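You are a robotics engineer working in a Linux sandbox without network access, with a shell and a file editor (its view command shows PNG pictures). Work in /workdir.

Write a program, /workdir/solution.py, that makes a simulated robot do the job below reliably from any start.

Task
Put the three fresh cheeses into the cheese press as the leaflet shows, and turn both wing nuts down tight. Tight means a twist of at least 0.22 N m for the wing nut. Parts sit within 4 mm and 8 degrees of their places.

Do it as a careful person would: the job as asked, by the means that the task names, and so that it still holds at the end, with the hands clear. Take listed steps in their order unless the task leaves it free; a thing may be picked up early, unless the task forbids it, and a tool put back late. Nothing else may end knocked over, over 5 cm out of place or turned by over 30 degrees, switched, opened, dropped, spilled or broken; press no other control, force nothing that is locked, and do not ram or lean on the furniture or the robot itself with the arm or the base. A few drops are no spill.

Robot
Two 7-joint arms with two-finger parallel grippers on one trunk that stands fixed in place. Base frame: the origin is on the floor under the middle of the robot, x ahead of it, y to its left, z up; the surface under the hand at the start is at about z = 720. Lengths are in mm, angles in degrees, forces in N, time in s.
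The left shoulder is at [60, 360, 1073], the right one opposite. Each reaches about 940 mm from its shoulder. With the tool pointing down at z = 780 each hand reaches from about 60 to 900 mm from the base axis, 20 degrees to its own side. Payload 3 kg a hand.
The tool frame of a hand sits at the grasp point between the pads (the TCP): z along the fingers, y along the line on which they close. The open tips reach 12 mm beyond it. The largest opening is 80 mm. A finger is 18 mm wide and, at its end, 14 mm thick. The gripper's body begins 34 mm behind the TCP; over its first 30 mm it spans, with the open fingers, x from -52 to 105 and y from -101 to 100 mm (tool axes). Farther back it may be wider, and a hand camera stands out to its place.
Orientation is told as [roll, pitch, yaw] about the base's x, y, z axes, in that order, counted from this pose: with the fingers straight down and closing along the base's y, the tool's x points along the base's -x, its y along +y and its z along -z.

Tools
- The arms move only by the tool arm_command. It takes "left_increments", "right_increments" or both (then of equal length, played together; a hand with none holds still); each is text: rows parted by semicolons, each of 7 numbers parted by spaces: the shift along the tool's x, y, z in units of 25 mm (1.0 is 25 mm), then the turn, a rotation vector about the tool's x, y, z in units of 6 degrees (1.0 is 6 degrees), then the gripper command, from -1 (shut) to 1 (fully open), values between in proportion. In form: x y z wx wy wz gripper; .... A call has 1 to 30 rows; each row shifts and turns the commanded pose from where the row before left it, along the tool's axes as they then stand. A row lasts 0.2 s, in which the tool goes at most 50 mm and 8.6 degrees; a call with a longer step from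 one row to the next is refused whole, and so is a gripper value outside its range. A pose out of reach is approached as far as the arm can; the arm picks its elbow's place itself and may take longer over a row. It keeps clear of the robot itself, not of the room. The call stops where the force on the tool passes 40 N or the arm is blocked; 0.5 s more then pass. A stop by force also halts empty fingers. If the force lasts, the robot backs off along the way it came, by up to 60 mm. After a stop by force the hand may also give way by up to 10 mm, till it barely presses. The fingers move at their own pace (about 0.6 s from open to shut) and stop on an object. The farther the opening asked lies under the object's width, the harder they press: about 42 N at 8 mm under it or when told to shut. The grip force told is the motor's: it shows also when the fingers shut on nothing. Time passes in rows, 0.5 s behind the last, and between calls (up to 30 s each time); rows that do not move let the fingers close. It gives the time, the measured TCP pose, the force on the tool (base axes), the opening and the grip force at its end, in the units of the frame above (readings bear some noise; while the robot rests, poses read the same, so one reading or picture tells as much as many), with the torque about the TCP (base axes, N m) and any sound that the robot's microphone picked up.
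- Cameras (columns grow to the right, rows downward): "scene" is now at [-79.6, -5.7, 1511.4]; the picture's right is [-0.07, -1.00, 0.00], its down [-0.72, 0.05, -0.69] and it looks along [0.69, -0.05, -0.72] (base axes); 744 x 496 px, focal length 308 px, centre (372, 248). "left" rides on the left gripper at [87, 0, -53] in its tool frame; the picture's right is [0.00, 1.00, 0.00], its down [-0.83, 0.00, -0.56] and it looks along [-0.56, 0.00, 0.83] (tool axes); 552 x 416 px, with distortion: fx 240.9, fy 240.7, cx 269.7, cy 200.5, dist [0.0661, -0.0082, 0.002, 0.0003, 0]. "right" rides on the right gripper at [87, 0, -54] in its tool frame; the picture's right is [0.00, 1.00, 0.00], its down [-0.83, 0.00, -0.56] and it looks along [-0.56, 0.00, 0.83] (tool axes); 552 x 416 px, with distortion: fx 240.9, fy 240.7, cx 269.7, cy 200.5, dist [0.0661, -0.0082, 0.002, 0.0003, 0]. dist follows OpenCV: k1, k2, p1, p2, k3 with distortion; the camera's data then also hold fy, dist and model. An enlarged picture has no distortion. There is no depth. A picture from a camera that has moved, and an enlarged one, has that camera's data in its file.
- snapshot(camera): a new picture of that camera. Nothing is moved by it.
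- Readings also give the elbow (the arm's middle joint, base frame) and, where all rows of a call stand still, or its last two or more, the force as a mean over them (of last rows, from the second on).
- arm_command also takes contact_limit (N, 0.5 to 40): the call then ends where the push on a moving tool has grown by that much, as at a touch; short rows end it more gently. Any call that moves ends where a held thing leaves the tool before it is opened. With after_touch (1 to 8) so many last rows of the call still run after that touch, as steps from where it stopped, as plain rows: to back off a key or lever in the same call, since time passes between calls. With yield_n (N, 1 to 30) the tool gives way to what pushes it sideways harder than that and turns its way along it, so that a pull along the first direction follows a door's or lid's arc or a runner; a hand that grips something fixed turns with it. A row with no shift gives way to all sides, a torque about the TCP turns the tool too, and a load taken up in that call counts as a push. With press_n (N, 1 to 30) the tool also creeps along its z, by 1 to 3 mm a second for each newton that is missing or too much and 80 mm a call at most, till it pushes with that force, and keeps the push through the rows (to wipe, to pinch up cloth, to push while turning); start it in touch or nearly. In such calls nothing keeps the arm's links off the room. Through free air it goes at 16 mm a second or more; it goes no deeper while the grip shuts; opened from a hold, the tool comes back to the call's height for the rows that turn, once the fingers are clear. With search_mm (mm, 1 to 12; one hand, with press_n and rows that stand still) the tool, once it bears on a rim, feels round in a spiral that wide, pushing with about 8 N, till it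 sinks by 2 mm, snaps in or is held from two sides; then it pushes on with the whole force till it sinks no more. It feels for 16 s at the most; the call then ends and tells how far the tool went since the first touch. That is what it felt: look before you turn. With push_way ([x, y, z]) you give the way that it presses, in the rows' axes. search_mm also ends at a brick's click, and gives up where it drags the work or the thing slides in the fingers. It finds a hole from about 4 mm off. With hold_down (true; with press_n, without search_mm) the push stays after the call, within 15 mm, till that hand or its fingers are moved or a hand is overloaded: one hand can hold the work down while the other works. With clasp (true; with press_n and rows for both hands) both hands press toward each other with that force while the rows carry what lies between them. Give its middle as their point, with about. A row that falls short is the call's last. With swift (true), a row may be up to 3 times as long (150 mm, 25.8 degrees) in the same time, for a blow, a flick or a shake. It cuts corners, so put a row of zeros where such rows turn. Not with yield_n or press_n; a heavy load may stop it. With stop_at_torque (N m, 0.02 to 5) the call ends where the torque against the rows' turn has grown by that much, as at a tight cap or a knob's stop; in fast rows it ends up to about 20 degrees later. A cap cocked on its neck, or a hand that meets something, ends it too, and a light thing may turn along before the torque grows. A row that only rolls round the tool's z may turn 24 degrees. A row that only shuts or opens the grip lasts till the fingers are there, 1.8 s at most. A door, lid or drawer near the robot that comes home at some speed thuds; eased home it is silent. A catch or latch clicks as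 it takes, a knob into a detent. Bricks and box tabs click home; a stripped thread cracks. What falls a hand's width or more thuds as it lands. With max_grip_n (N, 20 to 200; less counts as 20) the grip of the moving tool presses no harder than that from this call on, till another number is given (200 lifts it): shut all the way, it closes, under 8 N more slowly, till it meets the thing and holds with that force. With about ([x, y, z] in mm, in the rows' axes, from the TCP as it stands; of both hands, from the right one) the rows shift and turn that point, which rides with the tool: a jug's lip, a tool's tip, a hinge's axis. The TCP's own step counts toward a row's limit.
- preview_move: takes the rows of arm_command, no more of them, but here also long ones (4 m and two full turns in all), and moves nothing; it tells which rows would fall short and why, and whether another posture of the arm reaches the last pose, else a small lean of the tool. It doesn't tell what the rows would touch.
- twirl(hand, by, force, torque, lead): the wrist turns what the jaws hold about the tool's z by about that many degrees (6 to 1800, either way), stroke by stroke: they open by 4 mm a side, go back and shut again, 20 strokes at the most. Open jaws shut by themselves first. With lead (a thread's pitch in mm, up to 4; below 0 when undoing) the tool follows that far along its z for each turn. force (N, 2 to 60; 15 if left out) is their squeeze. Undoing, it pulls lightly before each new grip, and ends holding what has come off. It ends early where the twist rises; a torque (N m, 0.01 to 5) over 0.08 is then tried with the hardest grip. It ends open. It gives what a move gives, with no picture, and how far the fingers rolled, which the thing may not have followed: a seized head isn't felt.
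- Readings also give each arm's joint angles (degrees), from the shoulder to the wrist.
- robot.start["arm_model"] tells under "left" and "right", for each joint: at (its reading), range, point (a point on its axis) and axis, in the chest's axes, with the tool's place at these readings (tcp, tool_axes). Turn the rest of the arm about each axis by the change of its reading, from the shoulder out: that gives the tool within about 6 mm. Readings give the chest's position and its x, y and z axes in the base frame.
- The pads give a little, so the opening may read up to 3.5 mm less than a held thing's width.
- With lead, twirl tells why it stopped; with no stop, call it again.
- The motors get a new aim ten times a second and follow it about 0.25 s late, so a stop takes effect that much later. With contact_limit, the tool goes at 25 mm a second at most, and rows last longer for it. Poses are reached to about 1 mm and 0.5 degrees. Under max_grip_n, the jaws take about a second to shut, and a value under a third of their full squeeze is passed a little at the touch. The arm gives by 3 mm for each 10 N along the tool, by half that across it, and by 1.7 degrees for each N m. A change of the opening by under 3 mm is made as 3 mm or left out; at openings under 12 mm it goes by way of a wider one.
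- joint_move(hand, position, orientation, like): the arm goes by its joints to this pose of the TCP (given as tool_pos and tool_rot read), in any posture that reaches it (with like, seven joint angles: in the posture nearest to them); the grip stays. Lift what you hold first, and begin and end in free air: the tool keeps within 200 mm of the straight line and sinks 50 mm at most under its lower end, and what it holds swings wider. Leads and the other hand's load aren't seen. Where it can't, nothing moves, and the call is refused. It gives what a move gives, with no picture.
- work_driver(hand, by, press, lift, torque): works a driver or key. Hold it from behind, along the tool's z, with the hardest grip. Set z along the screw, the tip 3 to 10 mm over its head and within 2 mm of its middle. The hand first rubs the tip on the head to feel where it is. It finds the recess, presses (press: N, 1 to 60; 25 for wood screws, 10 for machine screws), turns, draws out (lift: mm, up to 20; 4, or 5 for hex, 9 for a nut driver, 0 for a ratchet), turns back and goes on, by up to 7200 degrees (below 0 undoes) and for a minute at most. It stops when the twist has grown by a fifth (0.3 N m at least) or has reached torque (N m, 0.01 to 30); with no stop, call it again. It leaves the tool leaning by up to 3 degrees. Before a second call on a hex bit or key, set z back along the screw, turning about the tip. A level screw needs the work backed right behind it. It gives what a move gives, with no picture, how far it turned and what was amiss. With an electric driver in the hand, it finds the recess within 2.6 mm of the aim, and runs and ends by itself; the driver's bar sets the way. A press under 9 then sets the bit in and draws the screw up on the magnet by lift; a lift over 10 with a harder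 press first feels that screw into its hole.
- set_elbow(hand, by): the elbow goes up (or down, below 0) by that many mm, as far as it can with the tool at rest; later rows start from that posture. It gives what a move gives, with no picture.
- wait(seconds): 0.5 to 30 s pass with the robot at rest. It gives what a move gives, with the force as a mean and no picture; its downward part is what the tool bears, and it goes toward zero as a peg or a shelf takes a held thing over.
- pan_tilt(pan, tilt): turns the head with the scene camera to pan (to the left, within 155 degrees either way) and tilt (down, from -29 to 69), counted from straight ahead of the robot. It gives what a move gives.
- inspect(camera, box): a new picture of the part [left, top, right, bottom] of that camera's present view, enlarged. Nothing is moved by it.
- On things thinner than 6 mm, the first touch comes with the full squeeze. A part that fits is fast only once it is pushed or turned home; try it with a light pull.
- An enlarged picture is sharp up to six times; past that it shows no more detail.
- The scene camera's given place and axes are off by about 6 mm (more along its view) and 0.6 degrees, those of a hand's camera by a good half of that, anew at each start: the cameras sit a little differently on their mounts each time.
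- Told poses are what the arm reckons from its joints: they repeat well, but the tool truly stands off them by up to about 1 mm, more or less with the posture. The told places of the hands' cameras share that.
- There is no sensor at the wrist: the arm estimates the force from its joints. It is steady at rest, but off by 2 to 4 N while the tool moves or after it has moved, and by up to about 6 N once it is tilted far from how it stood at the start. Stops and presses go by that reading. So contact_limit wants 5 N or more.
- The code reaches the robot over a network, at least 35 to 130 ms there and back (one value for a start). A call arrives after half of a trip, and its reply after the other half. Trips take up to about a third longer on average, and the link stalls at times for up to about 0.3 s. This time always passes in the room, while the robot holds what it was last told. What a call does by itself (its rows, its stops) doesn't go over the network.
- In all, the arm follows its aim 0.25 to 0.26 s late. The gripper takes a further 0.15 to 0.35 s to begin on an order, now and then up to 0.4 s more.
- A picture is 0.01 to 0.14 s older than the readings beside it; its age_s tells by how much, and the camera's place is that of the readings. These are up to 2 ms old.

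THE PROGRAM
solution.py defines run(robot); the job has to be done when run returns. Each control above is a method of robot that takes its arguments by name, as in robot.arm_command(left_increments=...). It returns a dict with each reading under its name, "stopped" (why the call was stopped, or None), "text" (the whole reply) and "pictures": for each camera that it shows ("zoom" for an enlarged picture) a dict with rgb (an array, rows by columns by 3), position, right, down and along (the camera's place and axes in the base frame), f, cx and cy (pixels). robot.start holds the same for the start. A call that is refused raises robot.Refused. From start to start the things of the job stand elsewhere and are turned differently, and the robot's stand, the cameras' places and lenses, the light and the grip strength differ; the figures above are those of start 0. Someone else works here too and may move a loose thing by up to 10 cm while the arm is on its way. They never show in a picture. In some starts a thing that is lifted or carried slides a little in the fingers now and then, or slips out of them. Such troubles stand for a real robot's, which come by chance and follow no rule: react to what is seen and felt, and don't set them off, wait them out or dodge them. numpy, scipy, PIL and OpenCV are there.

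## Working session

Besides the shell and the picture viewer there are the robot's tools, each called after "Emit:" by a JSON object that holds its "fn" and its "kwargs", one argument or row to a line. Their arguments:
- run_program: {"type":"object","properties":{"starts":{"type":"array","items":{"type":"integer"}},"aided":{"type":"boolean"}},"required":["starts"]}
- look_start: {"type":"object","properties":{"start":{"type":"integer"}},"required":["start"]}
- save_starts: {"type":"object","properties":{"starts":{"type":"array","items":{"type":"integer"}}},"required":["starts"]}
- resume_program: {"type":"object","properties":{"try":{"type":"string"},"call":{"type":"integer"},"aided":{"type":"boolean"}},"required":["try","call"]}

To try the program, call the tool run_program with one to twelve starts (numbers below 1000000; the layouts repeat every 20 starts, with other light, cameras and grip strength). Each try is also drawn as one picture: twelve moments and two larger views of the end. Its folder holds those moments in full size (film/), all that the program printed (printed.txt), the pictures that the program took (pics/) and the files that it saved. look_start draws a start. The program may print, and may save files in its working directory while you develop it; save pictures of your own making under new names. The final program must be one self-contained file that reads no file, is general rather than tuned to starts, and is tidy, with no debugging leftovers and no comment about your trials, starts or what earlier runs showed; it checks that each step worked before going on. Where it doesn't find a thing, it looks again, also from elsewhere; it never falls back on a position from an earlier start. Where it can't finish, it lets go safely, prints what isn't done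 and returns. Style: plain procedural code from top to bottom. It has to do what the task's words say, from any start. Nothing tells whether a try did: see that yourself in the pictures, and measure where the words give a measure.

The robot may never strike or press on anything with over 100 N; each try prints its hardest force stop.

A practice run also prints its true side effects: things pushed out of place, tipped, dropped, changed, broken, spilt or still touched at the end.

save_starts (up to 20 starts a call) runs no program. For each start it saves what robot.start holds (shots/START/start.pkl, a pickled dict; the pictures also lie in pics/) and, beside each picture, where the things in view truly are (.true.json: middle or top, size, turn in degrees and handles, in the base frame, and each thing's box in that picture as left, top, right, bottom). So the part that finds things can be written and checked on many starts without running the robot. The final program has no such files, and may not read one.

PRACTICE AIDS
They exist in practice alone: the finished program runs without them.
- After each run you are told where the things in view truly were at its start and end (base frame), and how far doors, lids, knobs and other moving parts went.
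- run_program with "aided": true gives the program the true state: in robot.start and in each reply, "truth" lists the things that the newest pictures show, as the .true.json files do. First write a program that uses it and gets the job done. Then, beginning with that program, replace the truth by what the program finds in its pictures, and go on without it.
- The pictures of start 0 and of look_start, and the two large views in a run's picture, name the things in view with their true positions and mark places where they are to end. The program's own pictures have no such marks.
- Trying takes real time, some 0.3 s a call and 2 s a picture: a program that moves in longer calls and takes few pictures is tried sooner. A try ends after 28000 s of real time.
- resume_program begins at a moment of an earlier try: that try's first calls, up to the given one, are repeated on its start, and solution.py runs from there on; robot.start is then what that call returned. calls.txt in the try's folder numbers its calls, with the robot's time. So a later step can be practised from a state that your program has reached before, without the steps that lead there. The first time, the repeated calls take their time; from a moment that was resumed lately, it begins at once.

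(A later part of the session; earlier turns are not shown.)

```bash
cd /workdir && git status --short | head -20 && wc -l src/*.py && cat mk.sh && cat src/p1_geometry.py src/p2_shapes.py
```

```text
   71 src/dbg.py
   17 src/e_a.py
   16 src/e_b.py
   23 src/e_c.py
   23 src/e_data.py
   31 src/e_m.py
   81 src/p1_geometry.py
  218 src/p2_shapes.py
  200 src/p3_motion.py
  270 src/p4_vision.py
  261 src/p5_find.py
  343 src/p6_handle.py
  109 src/p7_steps.py
  131 src/p8_nuts.py
   69 src/p9_main.py
 1863 total
#!/bin/bash
# mk.sh [extra files]: builds solution.py from the parts plus the given extras
cd /workdir/src; cat p[0-9]*.py "$@" > ../solution.py; python3 -c "import ast;ast.parse(open('/workdir/solution.py').read())"
"""Fills the cheese press as its leaflet shows and turns both wing nuts down tight.

Poses are 4 x 4 matrices in the base frame; lengths are in mm and angles in degrees.
Every thing is found by fitting the edges of its shape to the cameras' pictures.
"""
from functools import lru_cache, partial
from itertools import product
from types import SimpleNamespace

import cv2
import numpy as np
from numpy.linalg import inv, norm
from scipy.spatial.transform import Rotation

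X, Y, Z = np.eye(3)
DOWN = np.diag([-1.0, 1.0, -1.0, 1.0])
HANDS = ("left", "right")
SIDE = {"left": 1, "right": -1}
OTHER = {"left": "right", "right": "left"}

world = SimpleNamespace()


class Trouble(Exception):
    """A step did not work out."""


# ---------------------------------------------------------------- poses

def unit(vector):
    return vector / np.maximum(norm(vector, axis=-1, keepdims=True), 1e-9)


def shift(offset):
    pose = np.eye(4)
    pose[:3, 3] = offset
    return pose


def turn(vector):
    """The rotation about a vector by as many degrees as it is long."""
    pose = np.eye(4)
    pose[:3, :3] = cv2.Rodrigues(np.radians(vector))[0]
    return pose


def turn_about(point, vector):
    return shift(point) @ turn(vector) @ shift(-point)


def turn_of(pose):
    return Rotation.from_matrix(pose[:3, :3]).as_rotvec(degrees=True)


def turn_between(start, end):
    """The shortest rotation vector that takes one direction to another."""
    axis = np.cross(start, end)
    return unit(axis) * np.degrees(np.arctan2(norm(axis), start @ end))


def apply(pose, points):
    return np.asarray(points, float) @ pose[:3, :3].T + pose[:3, 3]


def heading(vector):
    return np.degrees(np.arctan2(vector[1], vector[0]))


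def bearing(degrees):
    return turn(degrees * Z)[:3, 0]


def wrap(degrees, period=360):
    return (degrees + period / 2) % period - period / 2


def lean(pose):
    """How far the pose's z axis is off the upright."""
    return norm(turn_between(Z, pose[:3, 2]))


# ---------------------------------------------------------------- shapes
# A shape's origin is the middle of its foot. Its edges are rows of a point and a direction,
# as seen from an eye; its gap tells how far points lie outside it.

RECESSES = (-78.0, 0.0, 78.0)
RODS = (-128.0, 128.0)
RECESS_FLOOR, BED_TOP, BEAM_SEAT, NUT_SEAT, ROD_TOP = 26.0, 32.0, 112.0, 130.0, 144.0
MOULD_FLOOR = 4.0
HEIGHT = {"mould": 62.0, "cheese": 40.0, "follower": 42.0, "beam": 18.0, "nut": 22.0,
          "bed": BED_TOP, "rods": ROD_TOP, "board": 10.0, "leaflet": 265.0}
RADIUS = {"mould": 43.0, "cheese": 33.0, "follower": 34.0, "beam": 150.0, "nut": 24.0,
          "bed": 185.0, "board": 440.0, "leaflet": 270.0}
GIRTH = {"mould": 30.0, "cheese": 25.5, "follower": 26.0, "nut": 9.5}
WING = np.array([(8.6, 2.7), (17, 5), (21, 14), (19, 22), (12.2, 22), (7.2, 11)])
WING_HALF = 1.8
BOARD_BOXES = np.array([[-112, -425, -20, 112, 425, 10], [-100, -415, 0, -10, -161, 12],
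                        [-100, -90, 0, -44, -80, 22], [-100, 80, 0, -44, 90, 22],
                        [52, -283, 0, 58, -277, 20], [52, -373, 0, 58, -367, 20]], float).reshape(-1, 2, 3)
FINGER_EDGES = np.array([
    [8.95, 9.45, 9.5, 9.16, 9.45, -5.55], [8.74, 14.51, 8.88, 9.15, 14.43, -6.0],
    [8.71, 8.03, -6.19, -9.17, 8.05, -6.17], [9.44, 7.86, -6.24, 10.22, 17.63, -22.44],
    [-8.92, 7.95, -6.03, -9.52, 16.2, -21.02], [9.19, 15.61, -6.04, 10.58, 24.0, -20.81],
    [8.54, 2.01, 9.62, 8.68, 12.5, 9.78], [8.74, 1.0, -5.55, 8.73, 7.0, -5.57],
    [-9.01, 2.01, -5.49, -9.07, 7.0, -5.6]]).reshape(-1, 2, 3)
FINGER_BOXES = np.array([[-6, 0, 9, 6, 14, 12], [-9, 0, -6, 9, 14, 9], [-10, 4, -14, 10, 20, -6],
                         [-11, 10, -34, 11, 27, -14]], float).reshape(-1, 2, 3)
BODY_BOXES = np.array([[-19, -101, -110, 19, 101, -34], [-52, -17, -81, -19, 17, -44],
                       [75, -15, -83, 109, 15, -50], [19, -8, -100, 80, 8, -68],
                       [-42, -42, -260, 42, 42, -110]], float).reshape(-1, 2, 3)


def ring(radius, z, y=0.0, spacing=3.5):
    angle = np.linspace(0, 2 * np.pi, max(12, int(2 * np.pi * radius / spacing)), endpoint=False)
    cos, sin, zero = np.cos(angle), np.sin(angle), 0 * angle
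    return np.c_[radius * cos, y + radius * sin, z + zero, -sin, cos, zero]


def line(start, end, spacing=3.5):
    start, along = np.array(start, float), np.subtract(end, start)
    count = max(2, int(norm(along) / spacing))
    share = (np.arange(count)[:, None] + 0.8) / (count + 0.6)
    return np.c_[start + share * along, np.tile(unit(along), (count, 1))]


def flanks(eye, radius, low, high, y=0.0, spacing=3.5):
    """The two outlines of an upright cylinder."""
    sight = eye[:2] - (0, y)
    half = np.arccos(min(1.0, radius / max(norm(sight), 1e-6)))
    feet = [(radius * np.cos(a), y + radius * np.sin(a))
            for a in np.arctan2(sight[1], sight[0]) + np.array([half, -half])]
    return np.vstack([line((*foot, low), (*foot, high), spacing) for foot in feet])


def outline(corners, spacing):
    return np.vstack([line(a, b, spacing) for a, b in zip(corners, np.roll(corners, -1, axis=0))])


def block_edges(half_x, half_y, height, long_spacing, short_spacing):
    corners = np.array([(1, 1, 0), (-1, 1, 0), (-1, -1, 0), (1, -1, 0)]) * (half_x, half_y, 0)
    edges = [line(corners[i - 1] + z * Z, corners[i] + z * Z, short_spacing if i % 2 else long_spacing)
             for i in range(4) for z in (0, height)]
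    return np.vstack(edges + [line(corner, corner + height * Z) for corner in corners])


@lru_cache(maxsize=None)
def fixed_edges(kind):
    if kind == "mould":
        edges = [ring(30, 62), ring(26.6, 62), ring(26.6, MOULD_FLOOR), ring(30, 3)]
    elif kind == "cheese":
        edges = [ring(22.5, 40), ring(25.5, 36), ring(25.5, 4), ring(22.5, 0)]
    elif kind == "follower":
        edges = [ring(26, 10), ring(26, 3), ring(12, 10), ring(12, 41, spacing=2), ring(11, 42)]
    elif kind == "beam":
        edges = [block_edges(16, 148, 18, 10, 2.5)] + [ring(4.9, z, y, 1.1) for y in RODS for z in (0, 18)]
    elif kind == "rods":
        edges = [ring(radius, z, y, 0.8) for y in RODS for radius, z in ((2.9, ROD_TOP), (4, ROD_TOP - 1.3))]
    elif kind == "bed":
        edges = [block_edges(48, 148, BED_TOP, 4, 4)] + [ring(31, BED_TOP, y) for y in RECESSES]
    elif kind == "nut":
        edges = [ring(radius, z, spacing=2) for radius in (9, 4.3) for z in (0, 11)]
        edges += [outline([(side * x, face * WING_HALF, z) for x, z in WING], 2)
                  for side in (1, -1) for face in (1, -1)]
    elif kind == "board":
        edges = [outline([(112, 425, 10), (-112, 425, 10), (-112, -425, 10), (112, -425, 10)], 8)]
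    else:
        foot, up = np.array([-96.0, 0, 0]), np.array([138.0, 0, 265]) / 300
        edges = [line(foot + h * up - 200 * Y, foot + h * up + 200 * Y, 10) for h in (0, 10, 141, 273, 300)]
        edges += [line(foot + y * Y, foot + y * Y + 273 * up, 10) for y in (-210, -100, 0, 100, 210)]
    return np.vstack(edges)


def shape_edges(kind, eye):
    edges = [fixed_edges(kind)]
    if kind == "mould":
        edges += [flanks(eye, 30, 3, 62)]
    elif kind == "cheese":
        edges += [flanks(eye, 25.5, 4, 36)]
    elif kind == "follower":
        edges += [flanks(eye, 12, 10, 41, spacing=2.5), flanks(eye, 26, 3, 10)]
    elif kind == "nut":
        edges += [flanks(eye, 9, 0, 11, spacing=1.5)]
    elif kind == "bed":
        edges += [flanks(eye, 4, BED_TOP + 10, ROD_TOP - 2, y) for y in RODS]
    elif kind == "rods":
        edges += [flanks(eye, 4, ROD_TOP - 40, ROD_TOP - 1.3, y, 2) for y in RODS]
    return np.vstack(edges)


def box_gap(points, low, high):
    x, y, z = (np.maximum(low[i] - points[..., i], points[..., i] - high[i]) for i in range(3))
    outside = np.sqrt(np.maximum(x, 0) ** 2 + np.maximum(y, 0) ** 2 + np.maximum(z, 0) ** 2)
    return outside + np.minimum(np.maximum(np.maximum(x, y), z), 0)


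def round_gap(points, heights, radii, y=0.0):
    z = points[..., 2]
    out = np.hypot(points[..., 0], points[..., 1] - y) - np.interp(z, heights, radii)
    up = np.maximum(heights[0] - z, z - heights[-1])
    return np.hypot(np.maximum(out, 0), np.maximum(up, 0)) + np.minimum(np.maximum(out, up), 0)


def shape_gap(kind, points):
    if kind == "mould":
        return np.maximum(round_gap(points, (0, 3, 62), (28, 30, 30)),
                          -round_gap(points, (MOULD_FLOOR, 99), (26.6, 26.6)))
    if kind == "cheese":
        return round_gap(points, (0, 4, 36, 40), (22.5, 25.5, 25.5, 22.5))
    if kind == "follower":
        return np.minimum(round_gap(points, (0, 3, 10), (24, 26, 26)),
                          round_gap(points, (5, 41, 42), (12, 12, 11)))
    if kind == "board":
        return np.min([box_gap(points, *box) for box in BOARD_BOXES], axis=0)
    half = np.abs(points * (1, 1, 0)) + points * Z
    if kind == "beam":
        return np.maximum(box_gap(half, (-16, -148, 0), (16, 148, 18)),
                          -round_gap(half, (-9, 27), (4.9, 4.9), RODS[1]))
    if kind == "bed":
        gap = box_gap(half, (-48, -148, 0), (48, 148, BED_TOP))
        for y in RECESSES[1:]:
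            gap = np.maximum(gap, -round_gap(half, (RECESS_FLOOR, 60), (31, 31), y))
        return np.minimum(gap, shape_gap("rods", points))
    if kind == "rods":
        return round_gap(half, (0, ROD_TOP - 1.3, ROD_TOP), (4, 4, 2.9), RODS[1])
    if kind == "nut":
        sides = unit(np.roll(WING, -1, axis=0) - WING) @ [[0, -1], [1, 0]]
        wing = (half[..., ::2] @ sides.T - (sides * WING).sum(1)).max(-1)
        hub = np.maximum(round_gap(half, (0, 11), (9, 9)), -round_gap(half, (-9, 20), (4.3, 4.3)))
        return np.minimum(hub, np.maximum(wing, half[..., 1] - WING_HALF))
    face = (points - (-96, 0, 0)) @ unit(np.array([-265.0, 0, 138]))
    return np.maximum(face, box_gap(points, (-96, -210, 0), (96, 210, 265)))


@lru_cache(maxsize=None)
def inner_points(kind):
    """Points spread through the inside of a shape."""
    edges = fixed_edges(kind)[:, :3]
    points = np.random.default_rng(0).uniform(edges.min(0), edges.max(0), (8000, 3))
    if kind == "nut":
        points[::2, 1] /= 9
    return points[shape_gap(kind, points) < -0.7][:150]


def finger_boxes(width):
    boxes = FINGER_BOXES + (0, width / 2, 0)
    return np.concatenate([boxes, np.sort(boxes * (1, -1, 1), axis=1)])


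def finger_edges(width):
    return np.vstack([line(*(ends + width / 2 * Y) * (1, side, 1), 1.5)
                      for ends in FINGER_EDGES for side in (1, -1)])


def box_skin(boxes, spacing):
    """Points that cover the faces of boxes."""
    skins = []
    for low, high in boxes:
        ticks = [np.linspace(a, b, int(np.ceil((b - a) / spacing)) + 1) for a, b in zip(low, high)]
        grid = np.stack(np.meshgrid(*ticks), axis=-1).reshape(-1, 3)
        skins.append(grid[(np.isclose(grid, low) | np.isclose(grid, high)).any(1)])
    return np.vstack(skins)


@lru_cache(maxsize=None)
def hand_skin(width):
    """Points on the fingers, and points on the rest of the hand."""
    fingers = finger_boxes(width)
    tips = fingers[:, 0, 2] >= -6
    return (np.vstack([box_skin(fingers[tips], 4), box_skin(fingers[~tips], 9)]),
            np.vstack([box_skin(BODY_BOXES[:-1], 10), box_skin(BODY_BOXES[-1:], 25)]))


def make_thing(kind, pose):
    return SimpleNamespace(kind=kind, pose=pose, placed=False, hand=None, grasp=None)


def middle(kind, pose):
    return apply(pose, HEIGHT[kind] / 2 * Z)


def gap_to(thing, points):
    return shape_gap(thing.kind, apply(inv(thing.pose), points))


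def things_of(kind, placed=None):
    return [thing for thing in world.things if thing.kind == kind and placed in (None, thing.placed)]


def the(kind):
    return things_of(kind)[0]


def lose(thing, why):
    """Forgets where a thing is, so that it is looked for anew."""
    world.things = [other for other in world.things if other is not thing]
    world.lost_at = middle(thing.kind, thing.pose)
    raise Trouble(why)

bash: git: command not found
```

```bash
cd /workdir && cat src/p3_motion.py src/p4_vision.py
```

```text
# ---------------------------------------------------------------- arms

SHOULDER = {hand: np.array([60.0, 360.0 * SIDE[hand], 1073.0]) for hand in HANDS}
LONGEST_STRETCH, STEEPEST = 712.0, 62.0
WRIST_MIDDLE, WRIST_TRAVEL = 45.0, 164.0


def command(name, **arguments):
    """Calls the robot and keeps its newest readings."""
    try:
        reply = getattr(world.robot, name)(**arguments)
    except world.robot.Refused as refusal:
        raise Trouble(f"the robot refused {name}: {refusal}")
    if "left_tool_pos" in reply:
        world.reading = reply
        for thing in world.things:
            if thing.hand:
                thing.pose = tool(thing.hand) @ thing.grasp
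    return reply


def tool(hand):
    pose = shift(world.reading[hand + "_tool_pos"])
    pose[:3, :3] = Rotation.from_euler("xyz", world.reading[hand + "_tool_rot"], degrees=True).as_matrix()
    return pose @ DOWN


def opening(hand):
    return world.reading[hand + "_gripper_width"]


def load_of(hand):
    return next((thing for thing in world.things if thing.hand == hand), None)


def attitude(hand, pose):
    """The tool's swing from straight down, its yaw, and the wrist's roll from the middle of its travel."""
    swing = turn_between(-Z, pose[:3, 2])
    easy = heading(pose[:3, 3] - SHOULDER[hand]) - SIDE[hand] * WRIST_MIDDLE
    roll = wrap(heading(-(turn(-swing) @ pose)[:3, 0]) - easy)
    return swing, easy + roll, roll


def wrist(hand, pose):
    """Where the wrist's middle lies for a pose of the tool."""
    back = apply(pose, -207 * Z)
    inward = apply(turn(turn_between(-Z, pose[:3, 2])), unit((SHOULDER[hand] - back) * (1, 1, 0)))
    return back + 88 * inward


def stretch(hand, pose):
    return norm(wrist(hand, pose) - SHOULDER[hand])


def glide(hand, start, end, step=40.0, angle=8.0):
    """Poses along a straight line, eased at both ends, that keep the wrist within its travel."""
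    (swing, yaw, _), (last_swing, last_yaw, _) = attitude(hand, start), attitude(hand, end)
    way = end[:3, 3] - start[:3, 3]
    count = int(np.ceil(max(norm(way) / step, (norm(last_swing - swing) + abs(last_yaw - yaw)) / angle)))
    weights = np.r_[0.5, np.ones(count - 1), 0.5] if count > 2 else np.ones(max(count, 1))
    return [shift(start[:3, 3] + share * way) @ turn(swing + share * (last_swing - swing))
            @ turn((yaw + share * (last_yaw - yaw)) * Z) @ DOWN
            for share in np.cumsum(weights) / weights.sum()]


def rows_along(hand, poses):
    grip = world.jaws[hand] / 40 - 1
    steps = [inv(a) @ b for a, b in zip(poses, poses[1:])]
    rows = [(*step[:3, 3] / 25, *turn_of(step) / 6, grip) for step in steps]
    return {hand + "_increments": ";".join(" ".join(f"{value:.4f}" for value in row) for row in rows)}


def follow(hand, path, **options):
    """Plays a list of poses; returns why the arm stopped early, or None."""
    poses = [tool(hand)] + path
    for first in range(0, len(path), 30):
        stopped = command("arm_command", **rows_along(hand, poses[first:first + 31]), **options)["stopped"]
        if stopped:
            return stopped
    return None


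def move(hand, goal, step=40.0, **options):
    return follow(hand, glide(hand, tool(hand), goal, step), **options)


def settle(hand, goal, within=0.35):
    """Steps up to a pose until the arm reads as standing on it."""
    for _ in range(4):
        error = inv(tool(hand)) @ goal
        if norm(error[:3, 3]) < within and norm(turn_of(error)) < 0.6 * within:
            break
        move(hand, goal, 10)


def in_reach(hand, goals):
    """Asks the robot whether the arm can pass through these poses."""
    poses = [tool(hand)]
    for goal in goals:
        poses += glide(hand, poses[-1], goal, 400, 50)
    poses = poses if len(poses) <= 31 else poses[:1] + poses[:0:-2][::-1]
    try:
        return "fall short" not in command("preview_move", **rows_along(hand, poses))["text"]
    except Trouble:
        return False


def set_jaws(hand, width, force=200):
    world.jaws[hand] = width
    command("arm_command", **rows_along(hand, [np.eye(4)] * 4), max_grip_n=force)


# ---------------------------------------------------------------- room for the hand

def gaps_around(points, ignore=()):
    """The least gap from some points to the table and to each thing near them; there is no room under the beam."""
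    gaps = [points[:, 2].min() - world.table]
    for thing in world.things:
        if thing.hand is None and not any(thing is other for other in ignore):
            near = norm(points - middle(thing.kind, thing.pose), axis=1) < RADIUS[thing.kind] + 40
            near &= points[:, 2] < world.table + {"board": 50, "leaflet": 305}.get(thing.kind, 200)
            if thing.kind == "beam" and thing.placed:
                gaps.append(box_gap(apply(inv(thing.pose), points), (-16, -148, -BEAM_SEAT), (16, 148, 18)).min())
            elif near.any():
                gaps.append(gap_to(thing, points[near]).min())
    return np.array(gaps)


def pose_cost(hand, pose, width, ignore=(), finger_room=0.4):
    """How awkward a pose is for a hand: infinite where it is out of reach or would touch something."""
    swing, _, roll = attitude(hand, pose)
    spare_reach, spare_roll = LONGEST_STRETCH - stretch(hand, pose), WRIST_TRAVEL - 12 - abs(roll)
    if spare_reach < 0 or spare_roll < 0 or norm(swing) > STEEPEST:
        return np.inf
    fingers, body = (apply(pose, skin) for skin in hand_skin(round(width)))
    finger_gaps, body_gaps = gaps_around(fingers, ignore), gaps_around(body)
    if finger_gaps.min() < finger_room or body_gaps.min() < 4:
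        return np.inf
    low = body[body[:, 2] < world.table + 220]
    beyond = np.max(np.abs(apply(inv(world.middle), low)[:, :2] - (-100, 0)) - (230, 560), initial=0)
    return (np.exp(-finger_gaps / 3).sum() + 4 * np.exp(-body_gaps / 7).sum() + beyond / 40
            + np.exp(-spare_reach / 12) + np.exp(-spare_roll / 20) + abs(roll) / 600 + (norm(swing) / 50) ** 2)


def free_room(hand, pose, ignore=()):
    """The least gap between the hand, with what it holds, and the things around."""
    points = list(hand_skin(round(opening(hand))))
    load = load_of(hand)
    if load:
        points.append(apply(load.grasp, fixed_edges(load.kind)[:, :3]))
    return gaps_around(apply(pose, np.vstack(points)), ignore).min()


def route(hand, goal):
    """The corners of the lowest way to a pose that passes over everything."""
    start = tool(hand)
    wanted = min(14, free_room(hand, start) - 1, free_room(hand, goal) - 1)
    lowest = max(start[2, 3], goal[2, 3])
    if norm((goal - start)[:2, 3]) > 30:
        lowest = max(lowest, world.table + (125 if load_of(hand) else 105))
    for height in np.arange(lowest, max(lowest + 1, world.table + 320), 15):
        corners = [shift((height - pose[2, 3]) * Z) @ pose for pose in (start, goal)]
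        if all(free_room(hand, pose) >= wanted for pose in glide(hand, *corners, 20, 10)):
            break
    return corners + [goal]


def squeezing(hand):
    return world.reading[hand + "_finger_force"] > 0.8 and opening(hand) > 2


def check_load(hand):
    load = load_of(hand)
    if load and not squeezing(hand):
        lose(load, f"the {load.kind} has slipped out of the {hand} hand")


def travel(hand, goal):
    """Brings the hand through free air to a pose."""
    for _ in range(2):
        path = [tool(hand)]
        for corner in route(hand, goal):
            if not np.allclose(corner, path[-1], atol=1e-3):
                path += glide(hand, path[-1], corner, 30 if load_of(hand) else 40)
        stopped = follow(hand, path[1:])
        check_load(hand)
        error = inv(tool(hand)) @ goal
        if norm(error[:3, 3]) < 5 and norm(turn_of(error)) < 3:
            return
        if stopped:
            move(hand, shift(30 * Z) @ tool(hand))
    raise Trouble(f"the {hand} hand does not get to its place")


def park(hand):
    goal = shift((430, 500 * SIDE[hand], 1020)) @ DOWN
    if norm((goal - tool(hand))[:3, 3]) > 10:
        travel(hand, goal)


# ---------------------------------------------------------------- pictures

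FINE, COARSE = (3, 2.5, 2, 1.5, 1.2, 1, 0.8, 0.8), (8, 6, 5, 4, 3, 3)


def told_pose(picture):
    pose = shift(picture["position"])
    pose[:3, :3] = Rotation.from_matrix(np.array([picture[axis] for axis in ("right", "down", "along")]).T).as_matrix()
    return pose


def make_view(picture, pose):
    light = np.sqrt(picture["rgb"].astype(np.float32) + 2)
    light *= 10 / np.median(light)
    smooth = cv2.GaussianBlur(light, (0, 0), 1.2)
    slopes = [cv2.Sobel(smooth, cv2.CV_32F, *axis, scale=1 / 8) for axis in ((1, 0), (0, 1))]
    return SimpleNamespace(pose=pose, eye=pose[:3, 3], f=picture["f"], rgb=picture["rgb"], light=light, slopes=slopes,
                           centre=np.array([picture["cx"], picture["cy"]]) - 0.5,
                           size=np.array(light.shape[1::-1]), hands=[], maps={})


def picture_of(camera, point, radius):
    """An enlarged picture of what lies within a radius of a point."""
    lens = world.lens[camera]
    carrier = tool(camera) if camera in HANDS else np.eye(4)
    local = apply(inv(carrier @ world.mount[camera]), point)
    slope = local[:2] / max(local[2], 1)
    square, (k1, k2) = slope @ slope, lens.get("dist", (0, 0))[:2]
    pixel = np.array([lens["cx"], lens["cy"]]) + lens["f"] * slope * (1 + k1 * square + k2 * square ** 2)
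    size = lens["size"]
    half = size * np.clip(lens["f"] * radius * np.sqrt(1 + square) / max(local[2], 1) / size[1], 1 / 14, 0.5)
    pixel = np.clip(pixel, half, size - half)
    box = [int(round(value)) for value in (*pixel - half, *pixel + half)]
    picture = command("inspect", camera=camera, box=box)["pictures"]["zoom"]
    view = make_view(picture, told_pose(picture) @ world.correction[camera])
    view.hands = [(inv(tool(hand)), opening(hand)) for hand in HANDS]
    return view


def project(view, points):
    local = (points - view.eye) @ view.pose[:3, :3]
    return local[..., :2] / np.maximum(local[..., 2:], 1) * view.f + view.centre


def on_level(view, pixel, height):
    """The point at a height that shows at a pixel."""
    sight = view.pose[:3, :3] @ np.append((pixel - view.centre) / view.f, 1)
    return view.eye + sight * (height - view.eye[2]) / sight[2]


def in_picture(view, pixels, margin=3):
    return ((pixels > margin) & (pixels < view.size - margin)).all(-1)


def sample(image, pixels):
    pixels = pixels.astype(np.float32)
    return cv2.remap(image, pixels[..., 0], pixels[..., 1], cv2.INTER_LINEAR, borderMode=cv2.BORDER_REPLICATE)


def facing_edges(kind, pose, view):
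    """The edges of a shape that the shape itself does not hide, in its own frame."""
    eye = apply(inv(pose), view.eye)
    edges = shape_edges(kind, eye)
    steps = np.r_[0.4, 0.8, 1.5:12:1.5, 12:(30 if kind == "nut" else 70):2.5]
    rays = edges[:, None, :3] + unit(eye - edges[:, None, :3]) * steps[:, None]
    return edges[shape_gap(kind, rays).min(1) > -0.1]


def unhidden(points, view, ignore=()):
    """Which points neither a known thing nor a hand hides."""
    rays = points[:, None] + unit(view.eye - points[:, None]) * np.r_[1:30:2, 30:110:4, 110:200:8][:, None]
    short = norm(rays - points[:, None], axis=-1) < norm(view.eye - points, axis=-1)[:, None] - 35
    hidden = np.zeros(rays.shape[:2], bool)
    for thing in world.things:
        if thing.kind != "board" and not any(thing is other for other in ignore):
            near = norm(rays - middle(thing.kind, thing.pose), axis=-1) < RADIUS[thing.kind] + 2
            hidden[near] |= gap_to(thing, rays[near]) < 0.6
    for frame, width in view.hands:
        local = apply(frame, rays)
        near = short & (box_gap(local, (-55, -105, -260), (112, 105, 14)) < 0)
        if near.any():
            boxes = (*finger_boxes(width), *BODY_BOXES)
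            hidden[near] |= np.min([box_gap(local[near], *box) for box in boxes], axis=0) < 1
    return ~hidden.any(1)


def seen_edges(kind, pose, view, ignore=()):
    edges = facing_edges(kind, pose, view)
    edges = edges[in_picture(view, project(view, apply(pose, edges[:, :3])))]
    return edges[unhidden(apply(pose, edges[:, :3]), view, ignore)]


def edge_offsets(view, pixels, normals, span):
    """How many pixels along its normal the best edge lies from each pixel, and how clear it is."""
    steps = np.arange(-span - 1, span + 2.0)
    spots = pixels[:, None] + normals[:, None] * steps[:, None]
    dx, dy = (sample(slope, spots) for slope in view.slopes)
    nx, ny = normals[:, None, None, 0], normals[:, None, None, 1]
    power = np.sqrt(np.maximum(((dx * nx + dy * ny) ** 2 - 2 * (dx * ny - dy * nx) ** 2).sum(-1), 0))
    peaks = (power[:, 1:-1] >= power[:, :-2]) & (power[:, 1:-1] > power[:, 2:])
    merit = peaks * np.sqrt(power[:, 1:-1]) * np.exp(-1.5 * (steps[1:-1] / span) ** 2)
    best = merit.argmax(1) + 1
    before, top, after = (power[np.arange(len(best)), best + i] for i in (-1, 0, 1))
    offsets = steps[best] + np.clip(0.5 * (before - after) / np.minimum(before - 2 * top + after, -1e-6), -0.5, 0.5)
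    return offsets, (merit.max(1) > 0) * (top > 0.05) * top / (top + 0.1)


def edge_errors(view, pose, edges, span):
    """For each edge point: its miss in mm, how that changes as the point moves, and its weight."""
    points = apply(pose, edges[:, :3])
    pixels = project(view, points)
    along = unit(project(view, points + 0.1 * edges[:, 3:] @ pose[:3, :3].T) - pixels)
    normals = along @ [[0, 1], [-1, 0]]
    rates = np.stack([((project(view, points + 0.1 * axis) - pixels) * normals).sum(1) * 10 for axis in (X, Y, Z)], 1)
    scale = np.maximum(norm(rates, axis=1), 1e-6)
    offsets, weights = edge_offsets(view, pixels, normals, max(2, int(round(span * np.median(scale)))))
    return points, offsets / scale, rates / scale[:, None], weights


def fit_edges(edges_for, pose, pivot, views, spread, spans, axes=np.eye(4)):
    """Moves a pose until its edges lie on those of the pictures.

    spread tells how far the pose may be off: shifts along the axes, then turns about them at the pivot.
    Returns the pose and the share of its edges that the pictures bear out.
    """
    start, change, frame = pose, np.zeros(6), np.kron(np.eye(2), axes[:3, :3])
    stiffness = frame @ np.diag(0.1 / np.square(spread)) @ frame.T
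    for index, span in enumerate(spans):
        if index % 3 == 0:
            edges = [edges_for(pose, view) for view in views]
        parts = [edge_errors(view, pose, seen, span) for view, seen in zip(views, edges) if len(seen) > 5]
        if not parts:
            return start, 0.0
        points, misses, rates, weights = (np.concatenate(part) for part in zip(*parts))
        rates = np.c_[rates, np.radians(np.cross(points - pivot - change[:3], rates))]
        step = np.zeros(6)
        for _ in range(6):
            trust = weights ** 2 / (1 + ((misses - rates @ step) / (span / 4)) ** 2)
            step = np.linalg.solve(rates.T @ (rates * trust[:, None]) + stiffness,
                                   rates.T @ (trust * misses) - stiffness @ change)
        pose = shift(step[:3]) @ turn_about(pivot + change[:3], step[3:]) @ pose
        change += step
    agreed = np.minimum(1.6 * weights, 1) * np.exp(-((misses - rates @ step) / (0.6 * spans[-1])) ** 2)
    return pose, agreed.sum() / (len(agreed) + 10)


def level(slide_by, turn_by):
    """The spread of a thing that stands level at a known height."""
    return slide_by, slide_by, 0.001, 0.001, 0.001, turn_by


def refine(kind, pose, views, spread=(4, 4, 4, 10, 10, 10), ignore=(), spans=FINE, axes=np.eye(4)):
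    return fit_edges(lambda at, view: seen_edges(kind, at, view, ignore), pose, middle(kind, pose),
                     views, spread, spans, axes)


def edge_maps(view, shrink):
    """Where a shrunk picture has edges, in each of twelve directions, and where it has small brassy patches."""
    if shrink not in view.maps:
        small = cv2.resize(view.light, None, fx=1 / shrink, fy=1 / shrink, interpolation=cv2.INTER_AREA)
        small = cv2.GaussianBlur(small, (0, 0), 0.8)
        dx, dy = (cv2.Sobel(small, cv2.CV_32F, *axis, scale=1 / 8) for axis in ((1, 0), (0, 1)))
        xx, xy, yy = (cv2.GaussianBlur((a * b).sum(-1), (0, 0), 1.0) for a, b in ((dx, dx), (dx, dy), (dy, dy)))
        maps = []
        for angle in np.arange(12) * np.pi / 12:
            across = (xx + yy) / 2 - (xx - yy) / 2 * np.cos(2 * angle) - xy * np.sin(2 * angle)
            power = np.sqrt(np.maximum(across - 5 * (xx + yy - across), 0))
            power = (power / (power + 0.15)).astype(np.float32)
            power = cv2.dilate(power, np.ones((3, 3), np.uint8)) / 2 + power / 2
            maps.append(power - 0.7 * cv2.GaussianBlur(power, (0, 0), 6))
        warmth = cv2.GaussianBlur(2 * np.log(small[..., 0] / small[..., 2]), (0, 0), 0.8)
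        patch = cv2.morphologyEx(warmth, cv2.MORPH_TOPHAT, cv2.getStructuringElement(cv2.MORPH_ELLIPSE, (27, 27)))
        view.maps[shrink] = np.array(maps + [np.minimum(patch / 0.3, 1) * (warmth > 0.65)], np.float32)
    return view.maps[shrink]


def slide(kind, poses, view, reach, grain=1.0):
    """Slides the edges of each pose over the picture; returns (match, pose) with the best first."""
    centre = middle(kind, poses[0])
    scale = view.f / max(apply(inv(view.pose), centre)[2], 1)
    shrink = max(1.0, round(2 * scale * grain) / 2)
    square = centre + reach * np.array([X + Y, X - Y, Y - X, -X - Y])
    half = np.ceil(np.ptp(project(view, square), axis=0) / 2 / shrink).astype(int).clip(1, 150)
    maps = np.pad(edge_maps(view, shrink), ((0, 0), (2 * half[1],) * 2, (2 * half[0],) * 2))
    windows = np.lib.stride_tricks.sliding_window_view(maps, 2 * half[::-1] + 1, axis=(1, 2))

    def response(layers, pixels):
        spots = np.round((pixels + 0.5) / shrink - 0.5).astype(int) + half
        inside = ((spots >= 0) & (spots < windows.shape[2:0:-1])).all(1)
        return windows[layers[inside], spots[inside, 1], spots[inside, 0]].sum(0) / (len(pixels) + 10)

    matches = []
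    for pose in poses:
        edges = facing_edges(kind, pose, view)
        edges = edges[::len(edges) // 90 + 1]
        pixels = project(view, apply(pose, edges[:, :3]))
        along = project(view, apply(pose, edges[:, :3] + 0.1 * edges[:, 3:])) - pixels
        total = response(np.round(np.arctan2(along[:, 1], along[:, 0]) * 12 / np.pi).astype(int) % 12, pixels)
        if kind == "nut":
            pixels = project(view, apply(pose, inner_points(kind)[::2]))
            total = 0.6 * total + 0.35 * response(np.full(len(pixels), 12), pixels)
        best = np.array(np.unravel_index(total.argmax(), total.shape))[::-1] - half
        centre = middle(kind, pose)
        found = on_level(view, project(view, centre) + best * shrink, centre[2])
        matches.append((total.max(), shift(found - centre) @ pose))
    return sorted(matches, key=lambda match: -match[0])


def calibrate(hand):
    """Finds how the hand's camera truly sits, from the edges of the fingers."""
    views = []
    for width, spots in ((80, ((50, 34), (-50, 34))), (45, ((0, 48),)), (10, ((0, 30),))):
        set_jaws(hand, width)
        for y, radius in spots:
            view = picture_of(hand, apply(tool(hand), (0, y, -8)), radius)
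            view.pose = world.mount[hand]
            view.eye, view.edges = view.pose[:3, 3], finger_edges(opening(hand))
            views.append(view)

    def edges_for(pose, view):
        return view.edges[in_picture(view, project(view, apply(pose, view.edges[:, :3])))]

    fits = [fit_edges(edges_for, shift(start), views[0].eye, views, (4, 4, 4, 0.25, 0.25, 0.25),
                      (3, 3, 2, 1.5, 1, 0.7, 0.5, 0.5, 0.4))
            for start in (0 * X, *(3 * np.array(corner) for corner in product((1, -1), repeat=3)))]
    pose, score = max(fits, key=lambda fit: fit[1])
    world.correction[hand] = inv(world.mount[hand]) @ inv(pose) @ world.mount[hand]
    return score


def look(hand, point, radius, distance, direction=Z):
    """Brings the hand's camera to look at a point from about a direction, and takes the picture."""
    sight = apply(turn(-22 * Y), Z)
    inward = unit((SHOULDER[hand] - point) * (1, 1, 0))
    _, yaw_now, _ = attitude(hand, tool(hand))
    options = []
    for pull, farther in product((0, 0.25, 0.5, 0.9), (0, 50)):
        way = unit(unit(direction) + pull * inward)
        for yaw in range(0, 360, 20):
            pose = turn(yaw * Z) @ DOWN
            pose = turn(turn_between(apply(pose, sight), -way)) @ pose
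            pose = shift(point + (distance + farther) * way) @ pose @ shift(-world.mount[hand][:3, 3])
            swing, yaw, _ = attitude(hand, pose)
            options.append((3 * pull + farther / 50 + abs(yaw - yaw_now) / 300, pose, norm(swing)))
    ranked = []
    for cost, pose, swing in sorted(options, key=lambda option: option[0] + (option[2] / 50) ** 2):
        if len(ranked) < 12:
            cost += pose_cost(hand, pose, opening(hand), finger_room=20)
            ranked += [(cost, pose)] * bool(np.isfinite(cost))
    for _, pose in sorted(ranked, key=lambda option: option[0]):
        if in_reach(hand, route(hand, pose)):
            travel(hand, pose)
            return picture_of(hand, point, radius)
    raise Trouble(f"the {hand} hand finds no place to look from")


def begin(robot):
    world.robot, world.reading, world.things = robot, robot.start, []
    world.jaws = {hand: 80.0 for hand in HANDS}
    world.table = 720.0
    world.middle = shift((770, 0, world.table))
    world.lost_at = world.middle[:3, 3]
    world.lens, world.mount, world.correction = {}, {}, {}
    for camera in (*HANDS, "scene"):
        picture = command("snapshot", camera=camera)["pictures"][camera]
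        world.lens[camera] = dict(picture, rgb=None, size=np.array(picture["rgb"].shape[1::-1]))
        world.mount[camera] = inv(tool(camera) if camera in HANDS else np.eye(4)) @ told_pose(picture)
        world.correction[camera] = np.eye(4)
```

```bash
cd /workdir && cat src/p5_find.py
```

```text
# ---------------------------------------------------------------- finding things

PARTS = {"mould": 3, "cheese": 3, "follower": 3, "nut": 2}
BLUE_TO_RED = {"mould": (0.84, 1.8), "cheese": (0.62, 1.2), "follower": (0.3, 0.76), "nut": (0.1, 0.56)}


@lru_cache(maxsize=None)
def stances(kind, fallen=False):
    """The ways in which a thing may rest, with its middle over the origin."""
    if kind == "nut":
        rests = ((180, 0), (65, 0), (90, 45), (90, -45)) if fallen else ((90, 0), (90, 20), (90, -20), (125, 0), (0, 0))
        turns = [turn(yaw * Z) @ turn(tip * X) @ turn(roll * Z) for yaw in range(0, 360, 15) for tip, roll in rests]
    elif kind in ("bed", "board", "leaflet"):
        turns = [turn(yaw * Z) for yaw in np.arange(-20, 21, 2.0)]
    elif kind == "beam":
        turns = [turn(yaw * Z) for yaw in np.arange(-90, 90, 1.5) if fallen == (abs(yaw) > 16)]
    elif fallen:
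        tips = {"mould": (90,), "cheese": (90,), "follower": (115,)}[kind]
        turns = [turn(tip * bearing(yaw)) for tip in tips for yaw in range(0, 360, 15)] + [turn(180 * X)]
    else:
        turns = [np.eye(4)] + [turn(tip * bearing(yaw)) for tip, step in ((11, 45), (21, 30))
                               for yaw in range(0, 360, step)]
    foot = {"bed": 10, "beam": 22, "board": 0, "leaflet": 0, "nut": 3}.get(kind, 6)
    return [shift((foot + HEIGHT[kind] / 2) * Z) @ rotation @ shift(-HEIGHT[kind] / 2 * Z) for rotation in turns]


def right_colour(kind, pose, view):
    """Whether the picture is as blue, relative to red, as the part should be."""
    colours = sample(view.rgb, project(view, apply(pose, inner_points(kind)))[None])[0] + 1.0
    least, most = BLUE_TO_RED.get(kind, (0, np.inf))
    return least < np.median(colours[:, 2] / colours[:, 0]) < most


def scan(kind, poses, view, centre, extent, cell=50.0, grain=1.0, floor=0.0):
    """The best matches of a shape's poses over a stretch of the table, one for each place."""
    matches = []
    for offset in product(*(np.arange(-np.ceil(half / cell - 0.5), half / cell + 0.5) * cell for half in extent)):
        spot = shift((*centre[:2] + offset, world.table + floor))
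        if in_picture(view, project(view, middle(kind, spot @ poses[0])), -10):
            matches += slide(kind, [spot @ pose for pose in poses], view, 0.55 * cell, grain)[:1]
    distinct = []
    for match in sorted(matches, key=lambda match: -match[0]):
        if all(norm(middle(kind, match[1]) - middle(kind, other[1])) > 12 for other in distinct):
            distinct.append(match)
    return distinct


def best_fit(kind, poses, views, reach, spread=(4, 4, 4, 8, 8, 8), ignore=(), tries=4, grain=1.0):
    """Of the poses that match the first view best within reach, the one that all views bear out best."""
    fits = []
    for _, pose in slide(kind, poses, views[0], reach, grain)[:tries]:
        if len(views) > 1:
            pose, _ = refine(kind, pose, views[:1], spread, ignore, (3, 2, 1.5))
        pose, score = refine(kind, pose, views, spread, ignore)
        upturned = kind in ("mould", "follower") and lean(pose) > 135
        fits.append((pose, score * right_colour(kind, pose, views[0]) * (1 - 0.25 * upturned)))
    return max(fits, key=lambda fit: fit[1])


def resting_at(kind, point, fallen=False, floor=0.0):
    turns = stances(kind) + stances(kind, True) * fallen
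    return [shift((*point[:2], world.table + floor)) @ stance for stance in turns]


def sightings(kind, views, half, fallen, floor=0.0):
    """Places around the first view's spot where a part of this kind may lie, as (merit, pose)."""
    view, found = views[0], []
    rough = stances(kind)[::5 if kind == "nut" else 1] + stances(kind, True)[::4 if kind == "nut" else 2] * fallen
    for match, pose in scan(kind, rough, view, view.spot, (half, half), floor=floor)[:10]:
        if match > 0.2 and right_colour(kind, pose, view) and not taken(kind, pose):
            pose, score = best_fit(kind, resting_at(kind, middle(kind, pose), fallen, floor), views, 14, tries=3)
            whole = len(seen_edges(kind, pose, view)) / len(facing_edges(kind, pose, view))
            found.append((match + score * np.sqrt(whole), pose))
    return found


def taken(kind, pose):
    """Whether a known thing already stands there, or the place lies behind the leaflet's foot."""
    centre = middle(kind, pose)
    for thing in world.things:
        if thing.kind in PARTS and norm(middle(thing.kind, thing.pose) - centre) < 0.6 * (RADIUS[kind] + RADIUS[thing.kind]):
            return True
    return any(gap_to(leaflet, centre) < 8 for leaflet in things_of("leaflet"))


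def search(kind, view, centre, extent, tries=2):
    """The best fit of a long thing anywhere in a stretch of the table."""
    matches = scan(kind, stances(kind), view, np.array(centre), extent, 80, 1.4)[:tries]
    fits = [refine(kind, pose, [view], level(10, 3), spans=COARSE) for _, pose in matches]
    return max(fits, key=lambda fit: fit[1], default=(np.eye(4), 0.0))


def overviews():
    """Pictures of the middle of the table: from the head, then from each hand."""
    centre = np.array([720.0, 0, world.table + 40])
    yield picture_of("scene", centre, 330)
    for hand in HANDS:
        yield look(hand, centre, 330, 420, np.array([-0.6, 0.3 * SIDE[hand], 1]))
        park(hand)


def bed_views(bed):
    views = []
    for hand in HANDS:
        side = SIDE[hand]
        park(OTHER[hand])
        views.append(look(hand, apply(bed, (-55, 60 * side, 30)), 130, 300, np.array([-0.3, 0.2 * side, 1])))
        views.append(look(hand, apply(bed, (0, 80 * side, 70)), 95, 260, np.array([-0.7, 0.5 * side, 1])))
    return views


def fit_bed(rough, views, reach):
    ignore = things_of("bed")
    pose = slide("bed", [rough @ turn(yaw * Z) for yaw in range(-6, 7)], views[0], reach)[0][1]
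    return refine("bed", pose, views, level(4, 2), ignore)


def find_press():
    """Finds the bed, the beam, the board under them and the leaflet behind them."""
    for overview in overviews():
        rough, score = search("bed", overview, (770, 0), (140, 220))
        if score > 0.35:
            views = bed_views(rough)
            bed, score = fit_bed(rough, views, 40)
            if score > 0.2:
                break
    else:
        raise Trouble("the bed of the press is not in sight")
    world.things = [make_thing("bed", bed)]
    aim = turn_about(overview.eye, turn_between(unit(bed[:3, 3] - overview.eye), unit(rough[:3, 3] - overview.eye)))
    seen, _ = fit_edges(lambda at, view: facing_edges("bed", at, view), aim @ bed, overview.eye, [overview],
                        (4, 4, 4, 0.6, 0.6, 0.6), COARSE)
    overview.pose = bed @ inv(seen) @ overview.pose
    overview.eye = overview.pose[:3, 3]
    beam, _ = search("beam", overview, apply(bed, -120 * X), (100, 100))
    beam, score = refine("beam", beam, views[::2], level(4, 2))
    if score < 0.2:
        raise Trouble("the beam is not in sight")
    world.middle = shift((0, 0, world.table - beam[2, 3])) @ beam @ shift(72 * X)
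    world.things += [make_thing("beam", beam), make_thing("board", world.middle)]
    for hand in HANDS:
        park(hand)
    behind = picture_of("scene", np.array([950.0, -150, world.table + 130]), 330)
    leaflet, score = search("leaflet", behind, (1030, -150), (120, 280), 3)
    if score < 0.35:
        leaflet = shift((0, 0, world.table - bed[2, 3])) @ bed @ shift(190 * X)
    world.things.append(make_thing("leaflet", leaflet))


def find_bed_again():
    """Measures the bed anew; what sits in it has gone along."""
    bed = the("bed")
    pose, score = fit_bed(bed.pose, bed_views(bed.pose), 30)
    if score < 0.2:
        rough, _ = search("bed", picture_of("scene", bed.pose[:3, 3], 330), bed.pose[:2, 3], (120, 120))
        pose, score = fit_bed(rough, bed_views(rough), 40)
    if score < 0.2:
        raise Trouble("the bed of the press is not in sight")
    move_bed(pose)


def find_beam(point):
    """Looks from both sides for the beam, however it lies around a point."""
    spot, views, fits = np.array([*point[:2], world.table + 30]), [], []
    for hand in HANDS:
        park(OTHER[hand])
        views.append(look(hand, spot, 260, 380, np.array([-0.4, 0.3 * SIDE[hand], 1])))
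    for view, height in product(views, (-20, 0, 35, 90)):
        for _, pose in slide("beam", resting_at("beam", spot, True, height), view, 150, 1.4)[:4]:
            pose, _ = refine("beam", pose, views, (10, 10, 10, 6, 6, 3), spans=COARSE)
            fits.append(refine("beam", pose, views))
    pose, score = max(fits, key=lambda fit: fit[1])
    if score < 0.35:
        raise Trouble("the beam is not in sight")
    world.things.append(make_thing("beam", respin("beam", pose, pose)))
    return score


def move_bed(pose):
    change = pose @ inv(the("bed").pose)
    for thing in world.things:
        if thing.placed or thing.kind == "bed":
            thing.pose = change @ thing.pose


def missing():
    return [kind for kind in PARTS if len(things_of(kind)) < PARTS[kind]]


def take_stock(views, fallen, least):
    """Adds the missing parts that these pictures show."""
    for kind in missing():
        found = [sighting for view in views for sighting in sightings(kind, [view], 125, fallen)]
        for merit, pose in sorted(found, key=lambda sighting: -sighting[0]):
            if merit > least and kind in missing() and not taken(kind, pose):
                world.things.append(make_thing(kind, respin(kind, pose, pose)))


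def tile(spot):
    hand = min(HANDS, key=lambda hand: norm(spot - SHOULDER[hand]))
    park(OTHER[hand])
    view = look(hand, spot, 135, 320)
    view.spot = spot
    return view


def survey():
    """Looks over the board and the table around it until all parts are found."""
    spots = [(-90, 440), (90, 440), (90, 230), (-90, 230), (-120, 0), (-90, -230), (90, -230), (90, -440), (-90, -440)]
    views = [tile(apply(world.middle, (x, y, 25))) for x, y in spots]
    board = the("board")
    board.pose, _ = refine("board", board.pose, views, level(4, 1))
    take_stock(views, False, 0.72)
    take_stock(views, True, 0.62)


def find_again(kind, point):
    """Looks for a missing part around the place where it was, and then everywhere."""
    spot = np.array([*point[:2], world.table + 25])
    for offset in (0 * X, -90 * X + 90 * Y, -90 * X - 90 * Y, 90 * X):
        if kind in missing():
            take_stock([tile(spot + offset)], True, 0.66)
    if missing():
        survey()


def respin(kind, pose, like):
    """Of the poses in which a shape looks the same, the one nearest to another pose."""
    if kind in ("cheese", "beam") and pose[:3, 2] @ (Z - 0.5 * X + 0.2 * like[:3, 2]) < 0:
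        pose = pose @ turn_about(HEIGHT[kind] / 2 * Z, 180 * X)
    spin = heading((inv(pose) @ like)[:3, 0])
    return pose @ turn((180 * round(spin / 180) if kind in ("beam", "nut") else spin) * Z)


def examine(thing, views):
    """Measures from close by how a loose part lies."""
    kind, centre = thing.kind, middle(thing.kind, thing.pose)
    known = kind == "beam" or kind == "nut" and len(views) == 1
    spread = (2, 2, 0.1, 0.5, 0.5, 2) if known else (4, 4, 4, 8, 8, 8)
    pose, score = refine(kind, thing.pose, views, spread, [thing])
    if not known and (score < 0.6 or len(views) > 1):
        floor = centre[2] - middle(kind, stances(kind)[0])[2] - world.table
        poses = resting_at(kind, centre, True, floor * (floor > 20))
        pose, score = max((pose, score), best_fit(kind, poses, views, 20, spread, [thing], 8), key=lambda fit: fit[1])
    if score < 0.45:
        lose(thing, f"a {kind} is not where it was")
    thing.pose = respin(kind, pose, thing.pose)
    return score


def look_twice(point, radius, distance):
    """Two pictures of a point from either side, by the nearer hand."""
    hand = min(HANDS, key=lambda hand: norm(point - SHOULDER[hand]))
    park(OTHER[hand])
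    inward = heading(SHOULDER[hand] - point)
    return [look(hand, point, radius, distance, Z + 0.65 * bearing(inward + side)) for side in (50, -50)]


def study(thing):
    radius = RADIUS[thing.kind]
    examine(thing, look_twice(middle(thing.kind, thing.pose), radius + 14, radius + 136))
```

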